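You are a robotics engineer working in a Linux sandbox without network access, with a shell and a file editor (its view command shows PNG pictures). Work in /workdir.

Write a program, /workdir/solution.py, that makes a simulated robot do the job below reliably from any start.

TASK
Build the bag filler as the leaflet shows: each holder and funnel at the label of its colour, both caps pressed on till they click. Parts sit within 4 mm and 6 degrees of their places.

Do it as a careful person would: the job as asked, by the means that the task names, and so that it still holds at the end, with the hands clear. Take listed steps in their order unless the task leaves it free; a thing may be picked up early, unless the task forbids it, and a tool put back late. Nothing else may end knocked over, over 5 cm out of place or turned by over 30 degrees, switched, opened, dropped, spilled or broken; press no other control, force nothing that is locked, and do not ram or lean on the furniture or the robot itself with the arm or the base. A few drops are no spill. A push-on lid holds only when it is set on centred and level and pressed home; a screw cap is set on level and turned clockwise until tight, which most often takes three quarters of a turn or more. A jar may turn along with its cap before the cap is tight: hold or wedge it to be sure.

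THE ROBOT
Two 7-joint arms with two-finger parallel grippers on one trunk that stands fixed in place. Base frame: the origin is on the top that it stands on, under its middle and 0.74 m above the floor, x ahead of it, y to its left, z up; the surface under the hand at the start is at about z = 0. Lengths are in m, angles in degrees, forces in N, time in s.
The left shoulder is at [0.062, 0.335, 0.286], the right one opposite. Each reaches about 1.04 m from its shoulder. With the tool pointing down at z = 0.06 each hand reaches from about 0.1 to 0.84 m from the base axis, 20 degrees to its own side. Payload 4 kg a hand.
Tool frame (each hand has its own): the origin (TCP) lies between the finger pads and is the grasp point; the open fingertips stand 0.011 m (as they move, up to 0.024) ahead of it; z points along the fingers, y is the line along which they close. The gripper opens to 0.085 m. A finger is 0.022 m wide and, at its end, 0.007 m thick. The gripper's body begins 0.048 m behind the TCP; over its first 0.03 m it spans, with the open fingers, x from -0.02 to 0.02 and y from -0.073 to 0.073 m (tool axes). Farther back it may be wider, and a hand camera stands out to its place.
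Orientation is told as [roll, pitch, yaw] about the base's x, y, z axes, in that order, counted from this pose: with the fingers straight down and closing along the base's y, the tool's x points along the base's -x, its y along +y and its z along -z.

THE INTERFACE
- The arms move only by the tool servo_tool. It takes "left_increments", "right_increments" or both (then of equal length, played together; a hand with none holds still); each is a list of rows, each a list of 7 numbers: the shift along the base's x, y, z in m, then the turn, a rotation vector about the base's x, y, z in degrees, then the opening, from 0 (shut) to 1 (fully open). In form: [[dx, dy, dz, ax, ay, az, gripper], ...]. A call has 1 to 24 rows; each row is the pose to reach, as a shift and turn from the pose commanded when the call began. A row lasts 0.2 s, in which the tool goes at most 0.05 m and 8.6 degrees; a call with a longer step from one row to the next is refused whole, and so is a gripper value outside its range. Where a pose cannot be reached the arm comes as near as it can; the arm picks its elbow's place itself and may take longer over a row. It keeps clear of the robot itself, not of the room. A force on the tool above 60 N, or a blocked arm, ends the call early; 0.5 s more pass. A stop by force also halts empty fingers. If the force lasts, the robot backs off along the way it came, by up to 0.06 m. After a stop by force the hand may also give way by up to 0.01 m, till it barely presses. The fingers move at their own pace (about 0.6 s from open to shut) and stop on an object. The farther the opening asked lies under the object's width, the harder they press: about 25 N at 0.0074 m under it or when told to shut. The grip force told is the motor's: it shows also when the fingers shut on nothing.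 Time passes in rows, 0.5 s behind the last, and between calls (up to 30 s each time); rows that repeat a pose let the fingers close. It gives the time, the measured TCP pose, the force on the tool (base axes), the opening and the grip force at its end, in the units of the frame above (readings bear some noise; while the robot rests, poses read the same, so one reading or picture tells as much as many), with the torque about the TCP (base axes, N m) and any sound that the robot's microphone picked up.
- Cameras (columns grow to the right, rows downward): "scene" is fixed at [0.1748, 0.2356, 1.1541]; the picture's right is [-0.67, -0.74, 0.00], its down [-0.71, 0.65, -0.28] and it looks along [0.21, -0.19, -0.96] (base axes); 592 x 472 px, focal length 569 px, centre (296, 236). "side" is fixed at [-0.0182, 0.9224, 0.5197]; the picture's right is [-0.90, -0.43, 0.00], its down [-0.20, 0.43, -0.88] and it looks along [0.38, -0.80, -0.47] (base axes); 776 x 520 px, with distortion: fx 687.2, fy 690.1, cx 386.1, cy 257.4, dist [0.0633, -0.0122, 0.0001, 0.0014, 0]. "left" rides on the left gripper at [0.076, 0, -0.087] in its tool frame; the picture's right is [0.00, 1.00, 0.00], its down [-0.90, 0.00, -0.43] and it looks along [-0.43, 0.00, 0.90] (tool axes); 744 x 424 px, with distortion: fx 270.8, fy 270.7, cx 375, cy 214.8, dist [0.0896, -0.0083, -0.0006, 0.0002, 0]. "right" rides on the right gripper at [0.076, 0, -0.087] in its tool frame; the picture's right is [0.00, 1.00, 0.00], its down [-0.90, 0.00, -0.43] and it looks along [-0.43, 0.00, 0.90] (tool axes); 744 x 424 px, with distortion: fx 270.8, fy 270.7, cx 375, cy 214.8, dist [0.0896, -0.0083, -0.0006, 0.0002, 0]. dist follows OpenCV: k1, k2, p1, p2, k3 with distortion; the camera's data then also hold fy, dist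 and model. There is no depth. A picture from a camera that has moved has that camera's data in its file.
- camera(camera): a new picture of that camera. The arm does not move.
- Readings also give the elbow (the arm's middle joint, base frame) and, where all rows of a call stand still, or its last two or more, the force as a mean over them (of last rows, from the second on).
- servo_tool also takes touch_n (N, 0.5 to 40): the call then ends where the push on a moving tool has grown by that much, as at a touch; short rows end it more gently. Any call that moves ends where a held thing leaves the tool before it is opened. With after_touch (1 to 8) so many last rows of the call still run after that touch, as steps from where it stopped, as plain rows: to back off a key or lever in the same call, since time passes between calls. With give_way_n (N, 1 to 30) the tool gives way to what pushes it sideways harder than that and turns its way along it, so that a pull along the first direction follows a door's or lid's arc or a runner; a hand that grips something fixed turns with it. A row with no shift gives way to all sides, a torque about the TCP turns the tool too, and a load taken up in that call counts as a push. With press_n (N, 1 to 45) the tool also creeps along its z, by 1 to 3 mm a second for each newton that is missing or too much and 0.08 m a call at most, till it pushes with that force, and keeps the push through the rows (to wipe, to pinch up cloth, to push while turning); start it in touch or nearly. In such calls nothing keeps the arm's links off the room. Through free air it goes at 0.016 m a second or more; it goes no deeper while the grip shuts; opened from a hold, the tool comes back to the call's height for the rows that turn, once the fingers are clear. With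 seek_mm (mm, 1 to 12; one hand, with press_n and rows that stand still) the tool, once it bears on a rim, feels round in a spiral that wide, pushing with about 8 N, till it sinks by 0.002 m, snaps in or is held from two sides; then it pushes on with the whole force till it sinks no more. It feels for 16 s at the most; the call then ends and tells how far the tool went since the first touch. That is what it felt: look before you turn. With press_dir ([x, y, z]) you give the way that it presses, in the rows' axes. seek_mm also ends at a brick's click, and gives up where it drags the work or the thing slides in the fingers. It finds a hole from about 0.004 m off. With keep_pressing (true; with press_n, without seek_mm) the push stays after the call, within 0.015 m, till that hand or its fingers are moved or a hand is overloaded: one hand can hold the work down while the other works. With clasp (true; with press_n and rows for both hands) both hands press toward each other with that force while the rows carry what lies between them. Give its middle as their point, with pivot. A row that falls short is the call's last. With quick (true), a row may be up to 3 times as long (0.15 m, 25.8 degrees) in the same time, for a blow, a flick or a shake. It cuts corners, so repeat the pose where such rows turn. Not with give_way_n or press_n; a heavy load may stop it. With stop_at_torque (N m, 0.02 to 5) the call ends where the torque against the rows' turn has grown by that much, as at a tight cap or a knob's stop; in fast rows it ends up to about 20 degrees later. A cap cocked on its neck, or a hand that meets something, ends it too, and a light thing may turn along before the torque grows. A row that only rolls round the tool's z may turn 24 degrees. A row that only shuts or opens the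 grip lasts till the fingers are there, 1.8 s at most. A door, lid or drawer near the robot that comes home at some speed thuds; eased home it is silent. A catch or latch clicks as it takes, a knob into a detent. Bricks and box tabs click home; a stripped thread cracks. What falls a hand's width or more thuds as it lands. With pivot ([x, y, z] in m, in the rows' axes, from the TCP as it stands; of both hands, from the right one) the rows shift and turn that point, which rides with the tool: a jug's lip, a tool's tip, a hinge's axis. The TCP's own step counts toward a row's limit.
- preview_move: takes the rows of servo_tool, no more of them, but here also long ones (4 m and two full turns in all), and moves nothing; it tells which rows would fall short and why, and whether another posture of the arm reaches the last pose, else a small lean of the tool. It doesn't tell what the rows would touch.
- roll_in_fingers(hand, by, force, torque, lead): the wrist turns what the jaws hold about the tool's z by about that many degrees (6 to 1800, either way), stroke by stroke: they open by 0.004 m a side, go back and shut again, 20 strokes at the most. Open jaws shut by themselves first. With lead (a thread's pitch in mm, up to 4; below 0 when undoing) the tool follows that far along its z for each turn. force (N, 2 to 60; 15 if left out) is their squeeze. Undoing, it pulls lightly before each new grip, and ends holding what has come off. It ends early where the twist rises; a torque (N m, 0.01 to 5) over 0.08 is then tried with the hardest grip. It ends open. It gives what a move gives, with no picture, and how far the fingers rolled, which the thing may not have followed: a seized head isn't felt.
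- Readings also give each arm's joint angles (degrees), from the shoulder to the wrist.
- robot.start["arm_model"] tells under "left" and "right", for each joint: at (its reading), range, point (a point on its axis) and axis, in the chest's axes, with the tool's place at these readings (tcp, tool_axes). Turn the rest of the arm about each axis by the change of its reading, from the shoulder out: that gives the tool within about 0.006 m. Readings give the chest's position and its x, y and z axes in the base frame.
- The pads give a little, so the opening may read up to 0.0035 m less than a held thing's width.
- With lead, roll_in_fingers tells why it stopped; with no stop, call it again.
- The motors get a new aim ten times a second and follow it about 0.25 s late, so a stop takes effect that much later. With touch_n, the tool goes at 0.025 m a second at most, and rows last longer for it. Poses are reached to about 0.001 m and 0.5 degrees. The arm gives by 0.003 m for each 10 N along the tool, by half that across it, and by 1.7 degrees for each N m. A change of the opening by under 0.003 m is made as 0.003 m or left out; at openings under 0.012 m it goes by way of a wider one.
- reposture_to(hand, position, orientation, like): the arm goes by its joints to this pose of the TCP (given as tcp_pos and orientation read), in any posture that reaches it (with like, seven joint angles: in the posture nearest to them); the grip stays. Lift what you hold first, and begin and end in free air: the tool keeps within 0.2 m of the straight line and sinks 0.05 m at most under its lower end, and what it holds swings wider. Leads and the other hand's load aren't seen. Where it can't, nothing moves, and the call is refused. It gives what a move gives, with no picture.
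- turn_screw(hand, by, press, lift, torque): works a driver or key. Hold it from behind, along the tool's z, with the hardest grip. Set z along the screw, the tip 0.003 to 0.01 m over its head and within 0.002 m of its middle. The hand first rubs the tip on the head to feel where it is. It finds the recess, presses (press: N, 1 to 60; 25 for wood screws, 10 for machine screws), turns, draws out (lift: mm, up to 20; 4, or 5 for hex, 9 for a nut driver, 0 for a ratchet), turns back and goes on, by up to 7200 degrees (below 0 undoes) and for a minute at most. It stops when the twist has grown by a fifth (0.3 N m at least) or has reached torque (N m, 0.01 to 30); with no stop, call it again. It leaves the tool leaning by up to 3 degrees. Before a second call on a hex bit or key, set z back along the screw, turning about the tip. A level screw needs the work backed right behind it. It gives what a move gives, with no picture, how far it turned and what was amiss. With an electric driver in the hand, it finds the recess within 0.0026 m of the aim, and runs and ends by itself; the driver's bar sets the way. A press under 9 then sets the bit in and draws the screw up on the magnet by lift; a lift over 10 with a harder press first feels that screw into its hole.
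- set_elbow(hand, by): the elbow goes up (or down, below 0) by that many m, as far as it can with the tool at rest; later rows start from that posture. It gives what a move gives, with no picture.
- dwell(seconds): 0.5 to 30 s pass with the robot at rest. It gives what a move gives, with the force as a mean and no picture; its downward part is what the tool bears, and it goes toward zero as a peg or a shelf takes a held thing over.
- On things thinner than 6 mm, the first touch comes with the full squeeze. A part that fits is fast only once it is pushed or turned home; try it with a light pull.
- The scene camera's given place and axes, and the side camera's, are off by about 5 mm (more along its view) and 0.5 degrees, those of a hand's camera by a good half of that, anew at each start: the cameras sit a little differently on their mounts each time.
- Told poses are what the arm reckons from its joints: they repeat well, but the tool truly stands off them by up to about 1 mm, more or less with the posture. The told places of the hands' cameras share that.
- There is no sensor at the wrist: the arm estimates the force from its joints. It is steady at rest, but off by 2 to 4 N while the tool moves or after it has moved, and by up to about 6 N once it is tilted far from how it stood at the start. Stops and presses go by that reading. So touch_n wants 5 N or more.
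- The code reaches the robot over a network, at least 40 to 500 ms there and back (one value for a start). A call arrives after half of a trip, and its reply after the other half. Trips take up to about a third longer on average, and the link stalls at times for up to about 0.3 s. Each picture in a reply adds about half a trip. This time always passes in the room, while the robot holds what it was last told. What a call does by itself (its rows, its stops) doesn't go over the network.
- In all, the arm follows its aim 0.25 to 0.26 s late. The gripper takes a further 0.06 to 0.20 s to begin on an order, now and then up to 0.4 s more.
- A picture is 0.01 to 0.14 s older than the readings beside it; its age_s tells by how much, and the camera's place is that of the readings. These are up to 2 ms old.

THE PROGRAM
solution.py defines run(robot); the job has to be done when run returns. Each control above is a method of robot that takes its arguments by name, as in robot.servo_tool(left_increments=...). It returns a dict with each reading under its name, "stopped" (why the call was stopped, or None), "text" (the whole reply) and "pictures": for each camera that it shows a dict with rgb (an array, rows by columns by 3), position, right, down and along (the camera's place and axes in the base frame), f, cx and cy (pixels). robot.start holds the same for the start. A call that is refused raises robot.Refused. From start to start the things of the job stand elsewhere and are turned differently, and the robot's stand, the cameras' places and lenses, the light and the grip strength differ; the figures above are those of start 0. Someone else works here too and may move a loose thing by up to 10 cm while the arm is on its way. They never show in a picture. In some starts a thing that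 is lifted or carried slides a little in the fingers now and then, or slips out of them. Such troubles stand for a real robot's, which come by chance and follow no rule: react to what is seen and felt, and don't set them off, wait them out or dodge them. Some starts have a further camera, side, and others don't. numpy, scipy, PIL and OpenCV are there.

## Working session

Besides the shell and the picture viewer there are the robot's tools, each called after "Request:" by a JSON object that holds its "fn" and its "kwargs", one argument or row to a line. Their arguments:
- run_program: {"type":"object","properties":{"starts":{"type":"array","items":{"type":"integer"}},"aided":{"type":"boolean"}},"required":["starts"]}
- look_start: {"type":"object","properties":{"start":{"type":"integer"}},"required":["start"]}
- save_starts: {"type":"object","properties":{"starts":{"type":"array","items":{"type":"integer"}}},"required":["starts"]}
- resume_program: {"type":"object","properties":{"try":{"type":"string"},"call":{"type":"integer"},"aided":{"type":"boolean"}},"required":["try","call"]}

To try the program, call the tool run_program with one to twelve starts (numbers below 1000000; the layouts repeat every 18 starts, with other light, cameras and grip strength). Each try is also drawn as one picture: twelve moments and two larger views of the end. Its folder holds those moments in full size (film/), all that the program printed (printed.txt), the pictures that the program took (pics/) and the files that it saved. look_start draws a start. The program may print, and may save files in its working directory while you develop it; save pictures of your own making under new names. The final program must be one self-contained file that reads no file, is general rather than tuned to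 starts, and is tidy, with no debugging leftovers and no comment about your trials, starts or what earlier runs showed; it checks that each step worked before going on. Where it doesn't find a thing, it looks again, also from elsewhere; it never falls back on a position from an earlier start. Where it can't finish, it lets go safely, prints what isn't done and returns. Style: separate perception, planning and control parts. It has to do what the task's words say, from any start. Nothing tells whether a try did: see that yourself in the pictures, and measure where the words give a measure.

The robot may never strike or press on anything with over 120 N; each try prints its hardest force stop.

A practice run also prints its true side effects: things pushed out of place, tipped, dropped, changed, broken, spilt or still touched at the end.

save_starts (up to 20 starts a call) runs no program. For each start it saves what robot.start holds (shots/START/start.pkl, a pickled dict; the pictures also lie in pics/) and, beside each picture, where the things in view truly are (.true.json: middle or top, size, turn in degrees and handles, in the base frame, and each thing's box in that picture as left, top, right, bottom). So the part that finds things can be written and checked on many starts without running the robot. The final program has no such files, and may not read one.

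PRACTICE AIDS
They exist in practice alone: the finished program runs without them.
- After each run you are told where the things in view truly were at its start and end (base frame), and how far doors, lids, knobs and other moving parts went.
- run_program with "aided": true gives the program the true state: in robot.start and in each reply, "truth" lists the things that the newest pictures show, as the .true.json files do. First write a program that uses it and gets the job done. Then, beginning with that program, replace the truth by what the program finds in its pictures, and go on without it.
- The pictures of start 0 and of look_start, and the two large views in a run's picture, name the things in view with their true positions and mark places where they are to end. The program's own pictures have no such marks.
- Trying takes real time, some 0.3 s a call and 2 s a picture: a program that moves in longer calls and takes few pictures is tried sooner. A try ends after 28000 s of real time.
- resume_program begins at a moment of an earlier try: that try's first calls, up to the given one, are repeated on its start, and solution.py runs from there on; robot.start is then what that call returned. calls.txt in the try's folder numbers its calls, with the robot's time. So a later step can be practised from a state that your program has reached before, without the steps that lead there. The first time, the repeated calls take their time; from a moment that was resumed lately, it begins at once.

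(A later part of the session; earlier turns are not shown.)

```bash
cd /workdir; wc -l src/*.py; cat tools/build.sh; cat src/70_job.py
```

```text
   147 src/00_head.py
   105 src/10_shapes.py
    69 src/12_things.py
   152 src/20_view.py
   148 src/24_fit.py
   408 src/28_find.py
    38 src/30_room.py
   252 src/32_scene.py
   339 src/40_kin.py
   351 src/50_plan.py
   184 src/60_hand.py
   411 src/70_job.py
  2604 total
#!/bin/bash
cd /workdir; if [ "$1" = final ]; then cat src/*.py > solution.py; else cat src/*.py tools/dbg.py $1 > solution.py; fi; python3 -m py_compile solution.py && wc -l solution.py


# ======================================================================================================
# Control: looking and getting about
# ======================================================================================================

SURVEY = {
    "right": [(0.42, -0.34, 180), (0.42, -0.14, 180), (0.42, 0.06, 180), (0.28, 0.02, 180), (0.28, -0.16, 180),
              (0.28, -0.36, 180), (0.33, -0.36, 90), (0.33, -0.2, 90), (0.33, -0.04, 90)],
    "left": [(0.42, 0.2, 180), (0.42, 0.45, 180), (0.42, 0.68, 180), (0.28, 0.7, 180), (0.28, 0.48, 180),
             (0.28, 0.24, 180), (0.33, 0.22, 270), (0.33, 0.4, 270), (0.33, 0.58, 270)]}
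SURVEY_SHIFTS = ((0, 0, 0), (-0.04, -0.08, 35), (0.07, 0.08, -35))


class Scout:
    """Takes the hands through free air, and keeps the scene up to date from their cameras."""

    def __init__(self, robot):
        self.link = Link(robot)
        self.hands = {name: Hand(self.link, name) for name in HANDS}
        self.mounts = {name: np.eye(4) for name in HANDS}
        self.room = read_room([View(robot.start["pictures"][name], self.mounts[name], FULL_OPENING) for name in HANDS])
        self.scene, self.survey_shifts = None, itertools.cycle(SURVEY_SHIFTS)

    def look(self, hand):
        picture = self.link.robot.camera(camera=hand.name)["pictures"][hand.name]
        return View(picture, self.mounts[hand.name], hand.opening)

    def space(self, hand, unseen=()):
        """The hand's obstacles."""
        idle = self.hands[other_hand(hand.name)]
        known = solids_of(self.scene.things, rough_solids) if self.scene else self.room.unseen_leaflet
        riders = gripper_spheres(hand.opening)
        return Space(hand.arm, [*self.room.solids, *idle.arm.solids(idle.posture), *known, *unseen],
                     np.vstack([riders, load_spheres(hand.load)]) if hand.load else riders)

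    def wary_space(self, hand):
        """The hand's obstacles, over the whole table as high as a missing part may stand. The hand first rises above that."""
        heights = [kind.shape.high[2] for kind, _ in self.scene.missing()] if self.scene else [UPRIGHT.shape.high[2]]
        if not heights:
            return self.space(hand)
        depth = max(heights) + BOARD_TOP - hand.aim[2, 3]
        if depth > 0:
            hand.travel(self.space(hand), shift(z=depth + 0.04) @ hand.aim)
        return self.space(hand, self.room.unseen(max(heights)))

    def park(self, hand):
        return hand.travel(self.wary_space(hand), PARKED[hand.name])

    def alone(self, name):
        """That hand, with the other arm out of its way."""
        hand, idle = self.hands[name], self.hands[other_hand(name)]
        if not (self.park(idle) or self.park(hand) and self.park(idle)):
            raise Setback(f"the {idle.name} arm found no way back")
        return hand

    def go(self, hand, goal, onward=()):
        if not hand.travel(self.space(hand), goal, onward):
            raise Setback(f"the {hand.name} arm found no way")

    def views_from(self, name, choices):
        """For each list of tool poses, a view from the first that the hand can get to."""
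        hand, views = self.alone(name), []
        for poses in choices:
            space = self.wary_space(hand)
            free = sphere_gaps(space.solids, poses, space.riders) > TRAVEL_GAP
            if any(hand.travel(space, pose) for pose in itertools.compress(poses, free)):
                views.append(self.look(hand))
        return views

    def nearer_hand(self, place):
        return min(HANDS, key=lambda name: np.linalg.norm(self.hands[name].arm.shoulder - place))

    def views_of(self, target, distances, bearings=(-50, 50), name=None):
        """Views of a place from several sides, by default with the nearer hand. Bearing 0 looks out from its shoulder."""
        name = name or self.nearer_hand(target)
        outward = heading(target - self.hands[name].arm.shoulder)
        return self.views_from(name, [viewpoints(target, distances, outward + bearing) for bearing in bearings])

    def survey(self):
        """Views of the whole table, each time from other places."""
        dx, dy, turned = next(self.survey_shifts)
        return [view for name, stations in SURVEY.items() for view in self.views_from(name, [
            [shift(x + dx, y + dy, z) @ turn(Z, yaw + turned) @ TOOL_DOWN for z in (0.21, 0.25, 0.29)]
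            for x, y, yaw in stations])]

    def explore(self):
        """Finds the room, the base, the cameras' true mounts and all parts."""
        views, mounts, base = [], list(self.mounts.values()), None
        for _ in SURVEY_SHIFTS:
            if base is None:
                views += self.survey()
                base = find_base(views)
        if base is None:
            raise Defeat("the base is nowhere to be seen")
        self.room = read_room(views)
        calibrate(base, views, mounts)
        self.scene = Scene(self.room, base, views)
        self.scene.revise(views, anyhow=False)
        views += [view for name in HANDS for view in self.views_of(base.middle, (0.2, 0.24, 0.28), (-80, 0, 80), name)]
        calibrate(base, views, mounts, (0.006, 0.002))
        self.scene.refit(views)
        self.search(views)

    def look_round(self, place):
        """Revises the scene from views round the place, and gives them."""
        views = self.views_of(place * [1, 1, 0], (0.25, 0.29, 0.33, 0.38), (-75, 0, 75))
        self.scene.revise(views)
        return views

    def look_over(self):
        """Revises the scene from views of the filler from all round, and gives them."""
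        middle = self.scene.base.middle + 0.1 * Z
        views = [view for name in HANDS for view in self.views_of(middle, (0.24, 0.28, 0.32), (-70, 40), name)]
        self.scene.revise(views)
        return views

    def search(self, views):
        """Settles all doubts, and adds views of the whole table to those given for as long as something is missing."""
        for surveys_left in range(len(SURVEY_SHIFTS), -1, -1):
            for _ in range(3):
                doubted = [thing for thing in self.scene.loose if thing.doubted]
                views += [view for thing in doubted for view in self.inspect(thing)]
                if doubted:
                    self.scene.revise(views)
            if not self.scene.missing() and not self.scene.base.doubted:
                return
            if surveys_left:
                views += self.survey()
                self.scene.revise(views)
        raise Defeat(f"the {next(iter(self.scene.missing()), (BASE,))[0].name} is nowhere to be seen")

    def inspect(self, thing):
        """Has a close look, from all round, at how a loose thing rests, and gives the views."""
        views, first = [], self.nearer_hand(thing.middle)
        for name in (first, other_hand(first)):
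            if len(views) < 3:
                views += self.views_of(thing.middle, (0.16, 0.19, 0.23, 0.28), (-130, -45, 45, 130), name)
        self.scene.identify(thing, views)
        return views


# ======================================================================================================
# Control: taking and setting parts
# ======================================================================================================

SQUEEZE, TOUCH, ENTRY_HEIGHT = 0.008, 6.0, 0.006


class Fitter:
    """Carries out moves, and checks each part of them."""

    def __init__(self, scout):
        self.scout, self.scene = scout, scout.scene

    def shove(self, shove):
        hand, thing = self.scout.alone(shove.hand), shove.thing
        hand.set_opening(0)
        self.scout.go(hand, shove.hover, [shove.start, shove.end])
        hand.move(shove.hover)
        thing.doubted = True
        if not hand.feel(shove.start, 0.005, TOUCH):
            hand.feel(shove.end, 0.005, 1.5 * TOUCH)
            thing.pose = shift(*(hand.pose - shove.start)[:2, 3]) @ thing.pose
            hand.feel(shove.start, 0.005, 2 * TOUCH)
        hand.move(hand.aim @ shift(z=-apart(shove.hover, hand.aim)[0]))

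    def transfer(self, transfer):
        hand = self.scout.alone(transfer.taking.hand)
        self.take(hand, transfer.taking)
        self.put(hand, transfer.setting, transfer.slot)

    def take(self, hand, stance):
        thing = stance.thing
        self.scout.go(hand, stance.hover, [stance.tool, stance.above])
        hand.set_opening(stance.opening)
        view = self.scout.look(hand)
        self._expect(thing, self.scene.still_has(thing, view, 0.006), "is not as it was seen before")
        if self.scene.notice(view, but=thing):
            raise Setback(f"something near the {thing.kind.name} seems to have been moved")
        hand.move(stance.hover)
        try:
            self._grasp(hand, stance)
        except Setback:
            self._let_go(hand, stance)
            raise
        hand.move(stance.above)

    def _grasp(self, hand, stance):
        thing, width = stance.thing, stance.grip.width
        hand.feel(stance.tool, 0.005, TOUCH)
        self._expect(thing, hand.is_at(stance.tool, 0.003), "can't be reached with the fingers")
        self._expect(thing, self.scene.still_has(thing, self.scout.look(hand), 0.003, DOUBTFUL), "isn't between the fingers")
        hand.set_opening(max(width - SQUEEZE, 0))
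        self._expect(thing, -0.0045 < hand.opening - width < 0.003, "has not been gripped properly")
        x, _, z = carry(inverse(stance.tool), hand.pose[:3, 3])
        self._expect(thing, not hand.feel(shift(z=0.012) @ hand.aim, 0.004, 2 * TOUCH) or hand.opening < width - 0.0055,
                     "doesn't come free")
        self.scene.loose.remove(thing)
        grip = Grip(stance.grip.tool @ shift(x, 0, z), width)
        hand.load = Load(thing, grip, replace(stance, grip=grip, thing=thing.at(thing.pose)))

    @staticmethod
    def _expect(thing, condition, otherwise):
        if not condition:
            thing.doubted = True
            raise Setback(f"the {thing.kind.name} {otherwise}")

    def _let_go(self, hand, stance):
        hand.load = None
        hand.set_opening(stance.opening)
        clear = shift(*stance.back) @ hand.aim
        if hand.feel(shift(*0.02 * unit(stance.back)) @ hand.aim, 0.005, 2 * TOUCH):
            hand.set_opening(min(stance.opening + 0.008, FULL_OPENING))
        hand.move(clear)

    def _lined_up(self, hand, stance, slot):
        """The stance, set right for how the load sits in the fingers and, given a slot, for where that is."""
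        view, load = self.scout.look(hand), hand.load
        downs = [-Z, -hand.pose[:3, :3] @ load.origin.tool[2, :3]]
        held = seen_in_hand(load.thing.at(hand.pose @ inverse(load.origin.grip.tool)), view,
                            downs[:1 + (angle_between(*downs) > 10)])
        grip = load.grip = Grip(inverse(held.pose) @ hand.pose, load.grip.width)
        goal = self.scene.locate(slot, view, held) if slot else stance.thing
        if goal is None:
            raise Setback(f"the place for the {slot.name} is not where it was", stance.thing.middle)
        lined = replace(stance, grip=grip, thing=goal)
        dx, dy, dz = lined.tool[:3, 3] - stance.tool[:3, 3]
        if np.hypot(dx, dy) < 0.006 and dz > -0.008 and apart(lined.tool, stance.tool)[1] < 5:
            return lined
        fresh = Planner(self.scene).setting(hand.name, grip, goal)
        if fresh is None:
            raise Setback(f"the {goal.kind.name} has moved too far in the fingers")
        hand.move(shift(z=max(fresh.above[2, 3] - hand.aim[2, 3], 0.005)) @ hand.aim)
        self.scout.go(hand, fresh.above, [fresh.tool, fresh.hover])
        return fresh

    def put(self, hand, stance, slot=None):
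        thing, sighted = hand.load.thing, slot
        if slot and slot.kind is DECK:
            if not any(hand.travel(self.scout.space(hand), stance.above @ shift(y=aside)) for aside in (0.07, -0.07)):
                raise Setback("the base can't be seen past the deck")
            stance, sighted = self._lined_up(hand, stance, slot), None
        self.scout.go(hand, stance.above, [stance.tool, stance.hover])
        stance = self._lined_up(hand, stance, sighted)
        if slot:
            stance = self._insert(hand, stance, slot, sighted)
        else:
            self._lower(hand, stance, 0)
        self._release(hand, stance, stance.thing.pose)
        if slot:
            self.confirm(hand, thing, slot)
        else:
            thing.doubted = not self.scene.still_has(thing, self.scout.look(hand), 0.006)

    def _release(self, hand, stance, pose):
        """Lets go of the load, which stays at that pose but is doubted till it has been seen there."""
        thing = hand.load.thing
        thing.pose, thing.examined, thing.doubted = pose, False, True
        self.scene.loose.append(thing)
        self._let_go(hand, stance)

    @staticmethod
    def _lower(hand, stance, depth):
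        """Lowers the load till it rests on something; how far above its goal that is."""
        hand.move(shift(z=depth + ENTRY_HEIGHT) @ stance.tool)
        hand.feel(shift(z=-0.01) @ stance.tool, 0.002, TOUCH)
        return hand.pose[2, 3] - stance.tool[2, 3]

    def _insert(self, hand, stance, slot, sighted):
        """Lowers the load into the slot; where it lands on the rim, the hand feels round for the way in."""
        for spiral in (3, 5, 5):
            hand.move(shift(z=slot.depth + ENTRY_HEIGHT) @ stance.tool)
            stance = self._lined_up(hand, stance, sighted)
            if self._lower(hand, stance, slot.depth) > SEATED_METRES:
                hand.press(9, seek_mm=spiral)
            if hand.pose[2, 3] - stance.tool[2, 3] < min(slot.depth / 2, 0.008):
                return stance
            hand.feel(shift(z=stance.tool[2, 3] + slot.depth + ENTRY_HEIGHT - hand.aim[2, 3]) @ hand.aim, 0.004, 2 * TOUCH)
        raise Setback(f"the {slot.name} would not go in")

    def confirm(self, hand, thing, slot):
        """Sees that the thing sits in the slot."""
        view = self.scout.look(hand)
        self._expect(thing, self.scene.sits_in(thing, slot, view), "doesn't sit right in its place")
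        self.scene.notice(view, but=thing)
        self.seat(thing, slot, [hand.name, other_hand(hand.name)])

    def seat(self, thing, slot, names):
        """Counts the thing as in its place; a cap only once one of the hands has pressed it home."""
        if slot.short:
            planner, cap = Planner(self.scene, [thing]), thing.at(levelled(thing.pose))
            stance = next(filter(None, (planner.setting(name, FINGERTIPS_OVER_CAP, cap, 10) for name in names)), None)
            self._expect(thing, stance and self._press_home(stance, self.scene.part_in(slot)), "would not click on")
        self.scene.seat(thing, slot)

    def _press_home(self, stance, seated):
        """Presses on a cap with the shut fingertips; whether it clicked, or is home already."""
        hand = self.scout.alone(stance.hand)
        self.scout.go(hand, stance.hover, [stance.tool])
        hand.set_opening(0)
        hand.move(stance.tool)
        hand.snapped = False
        hand.feel(shift(z=-2 * PRESS_RUN) @ stance.tool, 0.002, TOUCH)
        hand.press(24)
        if not hand.snapped:
            hand.press(40)
        height = hand.pose[2, 3] - (seated.pose @ FINGERTIPS_OVER_CAP.tool)[2, 3] + PRESS_RUN
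        hand.move(stance.hover)
        return hand.snapped or abs(height) < 0.001

    def unload(self, hand):
        """Sets what the hand holds back where it was taken, or else at a free spot, or else down as it is."""
        load, planner = hand.load, Planner(self.scene)
        hand.feel(shift(z=0.03) @ hand.aim, 0.005, 2 * TOUCH)
        places = itertools.chain([load.origin.thing], planner.rests(load.thing, hand.name))
        stance = next(filter(None, (planner.setting(hand.name, load.grip, place) for place in places)), None)
        with contextlib.suppress(Setback):
            if stance:
                self.put(hand, stance)
        if hand.load:
            hand.travel(self.scout.space(hand), shift(z=0.03) @ load.origin.above)
            hand.feel(shift(z=-hand.aim[2, 3]) @ hand.aim, 0.005, TOUCH)
            self._release(hand, load.origin, hand.pose @ inverse(load.grip.tool))


# ======================================================================================================
# Control: the job
# ======================================================================================================

MOST_TRIES_A_PART = 12


class Job:
    """Fills the slots step by step, and after a setback goes on from what the cameras then show."""

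    def __init__(self, robot):
        self.scout = Scout(robot)
        self.checked = False

    def make_sure(self, place):
        """Frees the hands, and looks closely at whatever is in doubt, or is next and doesn't simply stand."""
        scene = self.scout.scene
        self.free_hands()
        views = [] if place is None else self.scout.look_round(place)
        if any(part.doubted for part in scene.seated.values()):
            views += self.scout.look_over()
        self.scout.search(views)
        for thing, slot in scene.next_parts():
            if not thing.examined and (thing.pose[2, 2] < 0.995 or scene.is_in(thing, slot)):
                thing.doubted = True
        self.scout.search(views)

    def advance(self, chance):
        """Brings one part into its slot or towards it; when all slots are filled, looks the filler over."""
        scene, fitter = self.scout.scene, Fitter(self.scout)
        if not scene.open_slots():
            self.scout.look_over()
            self.checked = not scene.open_slots()
            return
        for thing, slot in scene.next_parts():
            if scene.is_in(thing, slot):
                fitter.seat(thing, slot, HANDS)
                return
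        move = next_move(scene, chance)
        if move is None:
            for thing, _ in scene.next_parts():
                thing.doubted = True
            raise Setback(f"no way was found to bring the {scene.open_slots()[0].name} to its place")
        (fitter.shove if isinstance(move, Shove) else fitter.transfer)(move)

    def free_hands(self):
        for hand in self.scout.hands.values():
            if hand.load:
                Fitter(self.scout).unload(hand)

    def build(self):
        place, tries, setbacks, most_seated = None, 0, 0, 0
        while not self.checked:
            if tries == MOST_TRIES_A_PART:
                raise Defeat("there have been too many setbacks in a row")
            tries += 1
            try:
                if self.scout.scene is None:
                    self.scout.explore()
                self.make_sure(place)
                self.advance(np.random.default_rng(tries) if setbacks > 1 or tries > 4 else None)
                place = None
            except Setback as setback:
                print(f"Setback: {setback}.")
                place, setbacks = setback.place, setbacks + 1
            if self.scout.scene and len(self.scout.scene.seated) > most_seated:
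                tries, setbacks, most_seated = 0, 0, len(self.scout.scene.seated)

    def finish(self):
        """Lets go, takes the hands out of the way and tells what isn't done."""
        for step in (self.free_hands, *(partial(self.scout.park, hand) for hand in self.scout.hands.values())):
            with contextlib.suppress(Setback):
                step()
        scene = self.scout.scene
        undone = [slot.name for slot in scene.slots if slot not in scene.seated] if scene else ["all parts"]
        print(f"Not in place: {', '.join(undone)}." if undone else "The bag filler is built.")


def run(robot):
    job = Job(robot)
    try:
        job.build()
    except Defeat as defeat:
        print(f"Giving up: {defeat}.")
    job.finish()
```

```bash
cd /workdir; cat src/00_head.py src/10_shapes.py src/12_things.py src/20_view.py
```

```text
"""Builds the bag filler: holders, uprights, deck, caps, funnels and stoppers, in the leaflet's order.

The file has five parts: geometry, the models of the things, perception (pictures -> poses),
planning (poses -> grasps and arm paths) and control (the moves, their checks and the job itself).
Lengths are in m, angles in degrees, and a pose is a 4 x 4 matrix in the robot's base frame.
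"""
import contextlib
import itertools
from collections import Counter
from dataclasses import dataclass, replace
from functools import cache, cached_property, partial
from operator import attrgetter, itemgetter

import cv2
import numpy as np
from scipy import ndimage
from scipy.linalg import block_diag
from scipy.spatial.transform import Rotation
from scipy.special import softmax

# ======================================================================================================
# Geometry
# ======================================================================================================

X, Y, Z = np.eye(3)


def shift(x=0.0, y=0.0, z=0.0):
    pose = np.eye(4)
    pose[:3, 3] = x, y, z
    return pose


def turn(axis, degrees):
    pose = np.eye(4)
    pose[:3, :3] = Rotation.from_rotvec(np.asarray(axis, float) * np.radians(degrees)).as_matrix()
    return pose


def frame(x_axis, y_axis, z_axis, origin):
    pose = np.eye(4)
    pose[:3] = np.column_stack([x_axis, y_axis, z_axis, origin])
    return pose


def inverse(pose):
    result = np.eye(4)
    result[:3, :3] = pose[:3, :3].T
    result[:3, 3] = -pose[:3, :3].T @ pose[:3, 3]
    return result


def carry(pose, points):
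    """Points given in the pose's frame, in the frame outside."""
    return np.asarray(points) @ pose[:3, :3].T + pose[:3, 3]


def unit(vectors):
    return vectors / np.maximum(np.linalg.norm(vectors, axis=-1, keepdims=True), 1e-12)


def nudged(pose, step):
    """The pose shifted by step[:3] and turned about its own origin by step[3:] (radians, outer axes)."""
    result = pose.copy()
    result[:3, :3] = Rotation.from_rotvec(step[3:]).as_matrix() @ pose[:3, :3]
    result[:3, 3] += step[:3]
    return result


def step_between(start, end):
    """The step for which nudged(start, step) is end."""
    return np.r_[end[:3, 3] - start[:3, 3], Rotation.from_matrix(end[:3, :3] @ start[:3, :3].T).as_rotvec()]


def angle_between(a, b):
    return np.degrees(np.arccos(np.clip(unit(a) @ unit(b), -1, 1)))


def apart(a, b):
    """How far two poses lie apart, in m and in degrees."""
    step = step_between(a, b)
    return np.linalg.norm(step[:3]), np.degrees(np.linalg.norm(step[3:]))


def are_near(a, b, metres, degrees):
    return bool(np.all(np.less(apart(a, b), (metres, degrees))))


def levelled(pose):
    """The pose with its z upright."""
    return nudged(pose, np.r_[0, 0, 0, unit(np.cross(pose[:3, 2], Z)) * np.radians(angle_between(pose[:3, 2], Z))])


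def heading(direction):
    return np.degrees(np.arctan2(direction[1], direction[0]))


def level_direction(degrees):
    return np.array([np.cos(np.radians(degrees)), np.sin(np.radians(degrees)), 0.0])


def square_of_shifts(first, second, reach, step):
    steps = np.arange(-reach, reach + step / 2, step)
    return (steps[:, None, None] * first + steps[:, None] * second).reshape(-1, 3)


def cube_of_shifts(reach, step):
    return np.array(list(itertools.product(np.arange(-reach, reach + step / 2, step), repeat=3)))


@dataclass
class Solid:
    """A box with rounded upright corners; with corners as large as it is wide, a cylinder."""
    pose: np.ndarray
    half: tuple
    corner: float = 0.0

    def moved(self, pose):
        return Solid(pose @ self.pose, self.half, self.corner)


def box(xs, ys, zs):
    spans = np.array([xs, ys, zs], float)
    return Solid(shift(*spans.mean(1)), tuple(np.ptp(spans, axis=1) / 2))


def cylinder(radius, zs, x=0.0, y=0.0):
    return Solid(shift(x, y, np.mean(zs)), (radius, radius, np.ptp(zs) / 2), radius)


def distance_to(solids, points, reach=0.12):
    """Signed distance from each point to the nearest solid; at most reach."""
    flat = points.reshape(-1, 3)
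    nearest = np.full(len(flat), reach)
    low, high = flat.min(0, initial=9) - reach, flat.max(0, initial=-9) + reach
    for solid in solids:
        axes, middle = solid.pose[:3, :3], solid.pose[:3, 3]
        extent = np.abs(axes) @ solid.half
        if (middle + extent < low).any() or (middle - extent > high).any():
            continue
        x, y, z = np.abs(axes.T @ (flat - middle).T) - np.array(solid.half)[:, None]
        x, y = x + solid.corner, y + solid.corner
        side = np.hypot(np.maximum(x, 0), np.maximum(y, 0)) + np.minimum(np.maximum(x, y), 0) - solid.corner
        gap = np.hypot(np.maximum(side, 0), np.maximum(z, 0)) + np.minimum(np.maximum(side, z), 0)
        np.minimum(nearest, gap, out=nearest)
    return nearest.reshape(points.shape[:-1])


# ======================================================================================================
# Models: shapes
# ======================================================================================================

class Loft:
    """A body through a stack of rounded rectangles, given in mm as height, half length, half width, corner."""

    def __init__(self, rings, x=0.0, y=0.0):
        self.rings, self.middle = np.array(rings, float) / 1000, np.array([x, y, 0]) / 1000

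    def depth(self, points):
        """About how far inside the points lie; below zero outside."""
        x, y, z = np.moveaxis(points - self.middle, -1, 0)
        heights = self.rings[:, 0]
        half_x, half_y, corner = (np.interp(z, heights, column) for column in self.rings.T[1:])
        x, y = np.abs(x) - half_x + corner, np.abs(y) - half_y + corner
        side = np.hypot(np.maximum(x, 0), np.maximum(y, 0)) + np.minimum(np.maximum(x, y), 0) - corner
        return np.minimum(-side, np.minimum(z - heights[0], heights[-1] - z))

    def mesh(self):
        """Corner points by ring and by turn, closed at both ends, and the normals of the faces between them."""
        count = 48 if self.rings[:, 3].any() else 4
        angles = (np.arange(count) + 0.5) * 2 * np.pi / count
        outward = np.column_stack([np.cos(angles), np.sin(angles)])
        rings = np.vstack([self.rings[0] * [1, 0, 0, 0], self.rings, self.rings[-1] * [1, 0, 0, 0]])[:, None]
        flat = np.sign(outward) * (rings[..., 1:3] - rings[..., 3:]) + outward * rings[..., 3:]
        corners = np.dstack([flat, np.broadcast_to(rings[..., 0], flat.shape[:2])]) + self.middle
        turned = np.roll(corners, -1, axis=1)
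        return corners, unit(np.cross(turned[1:] - corners[:-1], corners[1:] - turned[:-1]))


def turned_loft(profile, x=0.0, y=0.0):
    """A round body from pairs of height and radius."""
    return Loft([(z, radius, radius, radius) for z, radius in profile], x, y)


def slab(length, width, zs, corner=0.0, x=0.0, y=0.0):
    return Loft([(z, length / 2, width / 2, corner) for z in zs], x, y)


class Shape:
    """Bodies, less their hollows, with printed patches on them; and the edges that a picture may show."""

    def __init__(self, bodies, hollows=(), patches=(), spacing=0.0015):
        self.bodies, self.hollows = bodies, hollows
        self.corners = np.vstack([body.mesh()[0].reshape(-1, 3) for body in bodies])
        self.low, self.high = self.corners.min(0), self.corners.max(0)
        self.middle = (self.low + self.high) / 2
        edges = [self._edges(loft) for loft in (*bodies, *hollows)] + [self._outline(patch) for patch in patches]
        starts, ends, first, second, printed = map(np.concatenate, zip(*edges))
        counts = np.ceil(np.linalg.norm(ends - starts, axis=1) / spacing - 1e-6).astype(int)
        counts[((first * second).sum(1) > 0.9999) & ~printed] = 0
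        which = np.repeat(np.arange(len(counts)), counts)
        shares = (np.arange(len(which)) - (np.cumsum(counts) - counts)[which] + 0.5) / counts[which]
        self.points = starts[which] + shares[:, None] * (ends - starts)[which]
        self.tangents, self.faces = unit(ends - starts)[which], np.stack([first[which], second[which]])
        self.printed, self.creased = printed[which], (self.faces[0] * self.faces[1]).sum(1) < 0.6
        scattered = np.random.default_rng(0).uniform(self.low, self.high, (2000, 3))
        self.core = scattered[self.depth(scattered) > 0.001][:40]

    def _edges(self, loft):
        corners, normals = loft.mesh()
        if loft in self.hollows:
            mouths = self.depth(corners[[0, -1], 0] + [-0.0004 * Z, 0.0004 * Z]) < 0
            normals[[0, -1]] *= np.where(mouths, -1, 1)[:, None, None]
            normals = -normals
        around = corners[1:-1], np.roll(corners, -1, axis=1)[1:-1], normals[:-1], normals[1:]
        upward = corners[:-1], corners[1:], np.roll(normals, 1, axis=1), normals
        columns = [np.vstack([a.reshape(-1, 3), b.reshape(-1, 3)]) for a, b in zip(around, upward)]
        return *columns, np.zeros(len(columns[0]), bool)

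    @staticmethod
    def _outline(patch):
        ring = patch.mesh()[0][1]
        up = np.tile(Z, (len(ring), 1))
        return ring, np.roll(ring, -1, axis=0), up, up, np.ones(len(ring), bool)

    def depth(self, points):
        inside = np.max([body.depth(points) for body in self.bodies], axis=0)
        for hollow in self.hollows:
            inside = np.minimum(inside, -hollow.depth(points))
        return inside

    def resting(self, tipped):
        """The pose in which the shape, turned so, lies on the plane z = 0 with its middle over the origin."""
        x, y, _ = carry(tipped, self.middle)
        return shift(-x, -y, -carry(tipped, self.corners)[:, 2].min()) @ tipped

    def hides(self, eye, points, margin=0.00015, steps=40):
        """Which of the points the shape hides from the eye; all in the shape's own frame."""
        rays = eye - points
        bounds = (np.array([self.low, self.high])[:, None] - points) / np.where(rays == 0, 1e-9, rays)
        enter, leave = np.maximum(bounds.min(0).max(1), 0), np.minimum(bounds.max(0).min(1), 1)
        hidden = enter < leave
        shares = np.linspace(enter[hidden], leave[hidden], steps + 1)[1:, :, None]
        hidden[hidden] = (self.depth(points[hidden] + shares * rays[hidden]) > margin).any(0)
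        return hidden

    def edges_from(self, eye):
        """The edge points that face the eye, as indices, and which of them are rims with a gap behind."""
        facing = ((eye - self.points) * self.faces).sum(2) > 0
        rim = facing[0] != facing[1]
        chosen = np.flatnonzero(rim | (facing[0] & (self.creased | self.printed)))
        return chosen, rim[chosen] | self.printed[chosen]


# ======================================================================================================
# Models: the things of the job (sizes in mm, each about the middle of its underside)
# ======================================================================================================

COLOURS = ("red", "yellow", "green")
STATIONS, ENDS = (-80, 0, 80), (-138, 138)
BOARD_TOP = 0.008


@dataclass(eq=False)
class Kind:
    """A kind of thing. It looks the same again after period degrees about its own axis, where 0 means round.
    Tips are the ways it can rest, upright first; seen_at are heights at which it then shows its material.
    Flips are the turns about its y axis after which it has much the same outline; its mouth, a patch of
    points over its open end, tells them apart."""
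    name: str
    shape: Shape
    period: int
    tips: tuple = (np.eye(4),)
    seen_at: tuple = ()
    flips: tuple = ()
    mouth: np.ndarray = None

    @property
    def may_lean(self):
        return self.shape.high[2] < 0.06


LABELS = [slab(66, 22, (26, 26), x=x, y=-36) for x in STATIONS]
BASE = Kind("base", Shape(
    [slab(320, 104, (2, 26), 5)],
    [slab(53.5, 37.5, (18, 26), x=x) for x in STATIONS] + [slab(12.7, 40.8, (2, 26), x=x) for x in ENDS],
    LABELS, spacing=0.002), 360)
HOLDER = Kind("holder", Shape(
    [Loft([(0, 23.7, 15.8, 1.3), (2, 25.7, 17.85, 3.3), (51.4, 25.7, 17.85, 3.3), (52, 25.1, 17.25, 2.7)])],
    [slab(46.4, 30.7, (3, 52), 2.8)]),
    180, (np.eye(4), turn(X, 90), turn(Y, 90), turn(X, 180)), (0.035, 0.02), (90, 180, 270),
    square_of_shifts(1.5 * X, Y, 0.0154, 0.0022) + 0.052 * Z)
UPRIGHT = Kind("upright", Shape(
    [Loft([(0, 4.6, 18.6, 0), (1.5, 5.85, 19.8, 0), (20, 5.85, 19.8, 0), (20, 5.85, 28.6, 0), (117.8, 5.85, 28.6, 0)]),
     turned_loft([(117.8, 4.85), (137.5, 4.85), (140, 3.5)])]),
    180, (np.eye(4), turn(Y, 90), turn(X, 90)), (0.08, 0.015))
DECK = Kind("deck", Shape(
    [slab(308, 58, (0, 10), 6)],
    [turned_loft([(0, 18.7), (10, 18.7)], x) for x in STATIONS] + [turned_loft([(0, 5.6), (10, 5.6)], x) for x in ENDS],
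    spacing=0.002), 180)
CAP = Kind("cap", Shape(
    [turned_loft([(0, 11.3), (16.7, 11.3), (18, 9.2), (19, 5.8)])], [turned_loft([(0, 5.2), (13, 5.2)])],
    spacing=0.001), 0, (np.eye(4), turn(Y, 88), turn(Y, 180)), (0.016, 0.034), (180,),
    square_of_shifts(X, Y, 0.006, 0.001))
FUNNEL = Kind("funnel", Shape(
    [turned_loft([(0, 14), (30.5, 14), (36, 18), (43.9, 18), (43.9, 23), (65.7, 29), (83.6, 29)])],
    [turned_loft([(0, 10.8), (44, 10.8), (47, 12.4), (47, 19.6), (66, 25.8), (83.6, 26.4)])]),
    0, (np.eye(4), turn(Y, 77), turn(Y, 180)), (0.07, 0.03))
STOPPER = Kind("stopper", Shape(
    [turned_loft([(0, 7.4), (4, 10.2), (16, 10.2), (16, 15.5), (18, 15.5), (23.5, 4), (58, 4), (58, 7), (60, 8.9),
                  (77, 8.9), (78, 8)])], spacing=0.001),
    0, (np.eye(4), turn(Y, 96.5), turn(Y, 180)), (0.078, 0.025, 0.012))
FUNNEL_BOARD = Kind("funnel board", Shape(
    [slab(270, 320, (0, 8))] + [turned_loft([(8, 15), (20, 15)], x, -12) for x in (-88, 0, 88)]
    + [turned_loft([(8, 9.5), (25, 9.5)], x, 95) for x in (-88, 0, 88)],
    [turned_loft([(8, 11), (20, 11)], x, -12) for x in (-88, 0, 88)], spacing=0.003), 360)
FRAME_BOARD = Kind("frame board", Shape(
    [slab(270, 320, (0, 8))] + [slab(6, 36, (8, 22), x=x + side, y=70) for x in (-95, -20) for side in (-9.5, 9.5)]
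    + [slab(72, 8, (8, 16), x=85, y=y) for y in (-115, 115)], spacing=0.003), 360)
BOARDS = FUNNEL_BOARD, FRAME_BOARD
LEAFLET = Kind("leaflet", Shape([slab(420, 324, (0, 4))], spacing=0.004), 360, (turn(X, 54),))

# ======================================================================================================
# Perception: pictures
# ======================================================================================================

DIRECTIONS = 8
MATERIALS = (*COLOURS, "brown", "black", "white")
PALM_SPHERES = [(0.006, y, -0.068, 0.013) for y in (-0.024, -0.012, 0, 0.012, 0.024)]


class View:
    """A picture of a hand's camera. The mount is that camera's error of place, shared by all its pictures."""

    def __init__(self, picture, mount, opening):
        self.rgb = np.asarray(picture["rgb"], np.uint8)
        axes = Rotation.from_matrix(np.column_stack([picture[name] for name in ("right", "down", "along")]))
        self.told, self.mount = frame(*axes.as_matrix().T, picture["position"]), mount
        self.focal = np.array([picture["f"], picture.get("fy", picture["f"])])
        self.centre = np.array([picture["cx"], picture["cy"]])
        self.lens = picture.get("dist", np.zeros(5))
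        self.tool = self.told @ inverse(CAMERA_MOUNT)
        spheres = gripper_spheres(opening)
        self.gripper = np.vstack([spheres[spheres[:, 2] > -0.088], PALM_SPHERES])

    @property
    def pose(self):
        return self.told @ self.mount

    @property
    def eye(self):
        return self.pose[:3, 3]

    def shades(self):
        """Logarithms of the colours over the colour of the table, so that light and cast count little."""
        pixels = self.rgb[::4, ::4][self.open_pixels[::4, ::4] > 0] + np.float32(5)
        tints = np.ptp(np.log(pixels), axis=1)
        pixels = pixels[(tints < np.quantile(tints, 0.3) + 0.05)]
        white = np.median(pixels[pixels.sum(1) >= np.median(pixels.sum(1))], axis=0)
        return np.log(self.rgb / white + 0.04)

    @cached_property
    def layers(self):
        """Maps, from 0 to 255, of the edges in each direction and of each material."""
        shades = self.shades()
        edges = edge_maps(shades)
        maps = [*edges, *material_maps(shades, edges.max(0))]
        return (255 * np.array(maps) * self.open_pixels).astype(np.uint8)

    def project(self, points):
        """Pixel places (column, row) of points; far off the picture for those that the camera cannot face."""
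        x, y, depth = np.moveaxis(carry(inverse(self.pose), points), -1, 0)
        ahead = depth > 0.55 * np.hypot(x, y)
        depth = np.where(ahead, depth, 1.0)
        x, y = np.where(ahead, x / depth, -2.0), np.where(ahead, y / depth, -2.0)
        k1, k2, p1, p2, k3 = self.lens
        square = x * x + y * y
        radial = 1 + square * (k1 + square * (k2 + square * k3))
        return np.stack([x * radial + 2 * p1 * x * y + p2 * (square + 2 * x * x),
                         y * radial + p1 * (square + 2 * y * y) + 2 * p2 * x * y], -1) * self.focal + self.centre

    def framed(self, pixels, border=4):
        return ((pixels > border) & (pixels < np.array(self.rgb.shape[1::-1]) - 1 - border)).all(-1)

    def past_gripper(self, points, margin=0.002):
        """Which points the hand's own fingers leave in sight."""
        rays, middles = points.reshape(-1, 3) - self.eye, carry(self.tool, self.gripper[:, :3]) - self.eye
        lengths = np.linalg.norm(rays, axis=1, keepdims=True)
        along = rays / lengths @ middles.T
        depth = (self.gripper[:, 3] + margin) ** 2 - (middles ** 2).sum(1) + along ** 2
        hidden = (depth > 0) & (along - np.sqrt(np.maximum(depth, 0)) < lengths)
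        return ~hidden.any(1).reshape(points.shape[:-1])

    @cached_property
    def open_pixels(self):
        """A mask of the pixels that look past the gripper."""
        rows, columns = self.rgb.shape[:2]
        pixels = np.stack(np.meshgrid(np.arange(1.5, columns, 4), np.arange(1.5, rows, 4)), -1)
        rays = cv2.undistortPoints(((pixels - self.centre) / self.focal).reshape(-1, 1, 2), np.eye(3), self.lens)
        far = carry(self.pose, np.insert(rays[:, 0], 2, 1.0, axis=1)).reshape(*pixels.shape[:2], 3)
        mask = cv2.resize(self.past_gripper(far).astype(np.uint8), (columns, rows), interpolation=cv2.INTER_NEAREST)
        return cv2.erode(mask, np.ones((5, 5)), borderValue=0)

    def lookup(self, image, points):
        """The image's values where the points show, and whether they show at all."""
        pixels = self.project(points)
        return sample(image, pixels), sample(self.open_pixels, pixels) > 0

    def material_at(self, material, points):
        values, shown = self.lookup(self.layers[DIRECTIONS + MATERIALS.index(material)], points)
        return values / 255, shown


def ramp(values, zero, one):
    return np.clip((values - zero) / (one - zero), 0, 1)


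def material_maps(shades, edges):
    """How much each pixel looks like each of the materials."""
    red, green, blue = cv2.split(cv2.GaussianBlur(shades, (0, 0), 0.8))
    warm, sallow, light = red - green, green - blue, np.maximum(red, green)
    grey = ramp(np.hypot(warm, 0.6 * sallow), 0.15, 0.07)
    ruddy = warm - 0.7 * sallow
    reds, yellows = ramp(ruddy, 0.23, 0.38), ramp(sallow - warm, 0.3, 0.55) * ramp(warm, 0, 0.12)
    browns = np.maximum(ramp(light, -0.45, -0.8) * ramp(warm, 0.18, 0.28), ramp(ruddy, 0.06, 0.12) * ramp(warm, 0.1, 0.16))
    browns *= (1 - reds) * (1 - yellows)
    whites = grey * ramp(light, -0.9, -0.55) * ramp(cv2.GaussianBlur(edges, (0, 0), 3), 0.03, 0.25)
    return reds, yellows, ramp(warm, -0.06, -0.2) * ramp(sallow, 0.05, 0.2), browns, grey * ramp(light, -0.6, -1), whites


def edge_maps(shades):
    """For each direction across an edge, how clearly such an edge runs at or next to each pixel."""
    smooth = cv2.GaussianBlur(np.logaddexp(shades, np.float32(-2)), (0, 0), 0.9)
    across, down = (cv2.Sobel(smooth, -1, dx, 1 - dx, scale=1 / 8) for dx in (1, 0))
    total, even, skew = (cv2.GaussianBlur(cv2.transform(product, np.ones((1, 3))), (0, 0), 0.9) for product in (
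        across ** 2 + down ** 2, across ** 2 - down ** 2, 2 * across * down))
    strength = np.sqrt(np.hypot(even, skew))
    ridge = np.maximum(strength - cv2.GaussianBlur(strength, (0, 0), 2.5), 0) ** 2
    clear = ridge / (ridge + 0.012 ** 2)
    angles = 2 * np.pi * np.arange(DIRECTIONS, dtype=np.float32) / DIRECTIONS
    aligned = [np.maximum(even * np.cos(angle) + skew * np.sin(angle), 0) / (total + 1e-9) for angle in angles]
    return np.array([cv2.GaussianBlur(cv2.dilate(clear * share ** 2, np.ones((3, 3))), (0, 0), 1) for share in aligned])


def direction_of(normals):
    """Which of the edge maps holds edges with these normals (column, row)."""
    return np.round(np.arctan2(normals[..., 1], normals[..., 0]) / np.pi * DIRECTIONS).astype(int) % DIRECTIONS


def sample(image, pixels):
    """The image's values at pixel places of any shape; zero outside."""
    flat = pixels.reshape(-1, 2).astype(np.float32)
    padded = np.resize(flat, (len(flat) // 512 + 1, 512, 2))
    values = cv2.remap(image, padded, None, cv2.INTER_LINEAR).reshape(-1, *image.shape[2:])
    return values[:len(flat)].reshape(pixels.shape[:-1] + image.shape[2:])


def ground_grid(xs, ys, z=0.0):
    return np.stack(np.broadcast_arrays(xs[:, None], ys[None], z), -1)


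def find_wall(views, outward, span):
    """How far out the table meets a wall: a long straight step from light to dark. None if none shows."""
    offsets, along = np.arange(*span, 0.003), np.arange(-0.9, 0.9, 0.01)
    points = offsets[:, None, None] * outward + along[:, None] * np.cross(Z, outward)
    support = np.zeros((len(offsets) - 9, len(along)), bool)
    for view in views:
        shades, shown = view.lookup(view.shades(), points)
        runs = np.lib.stride_tricks.sliding_window_view(np.where(shown, shades.mean(-1), np.nan), 10, axis=0)
        step = runs[..., :4].min(-1) - runs[..., 6:].max(-1)
        support |= (step > 0.1) & (np.ptp(runs[..., :4], axis=-1) < step) & (np.ptp(shades[:-9], axis=-1) < 0.3)
    lengths = ndimage.uniform_filter1d(support.sum(1) * 0.01, 3)
    return offsets[np.argmax(lengths)] + 0.0135 if lengths.max() > 0.1 else None
```

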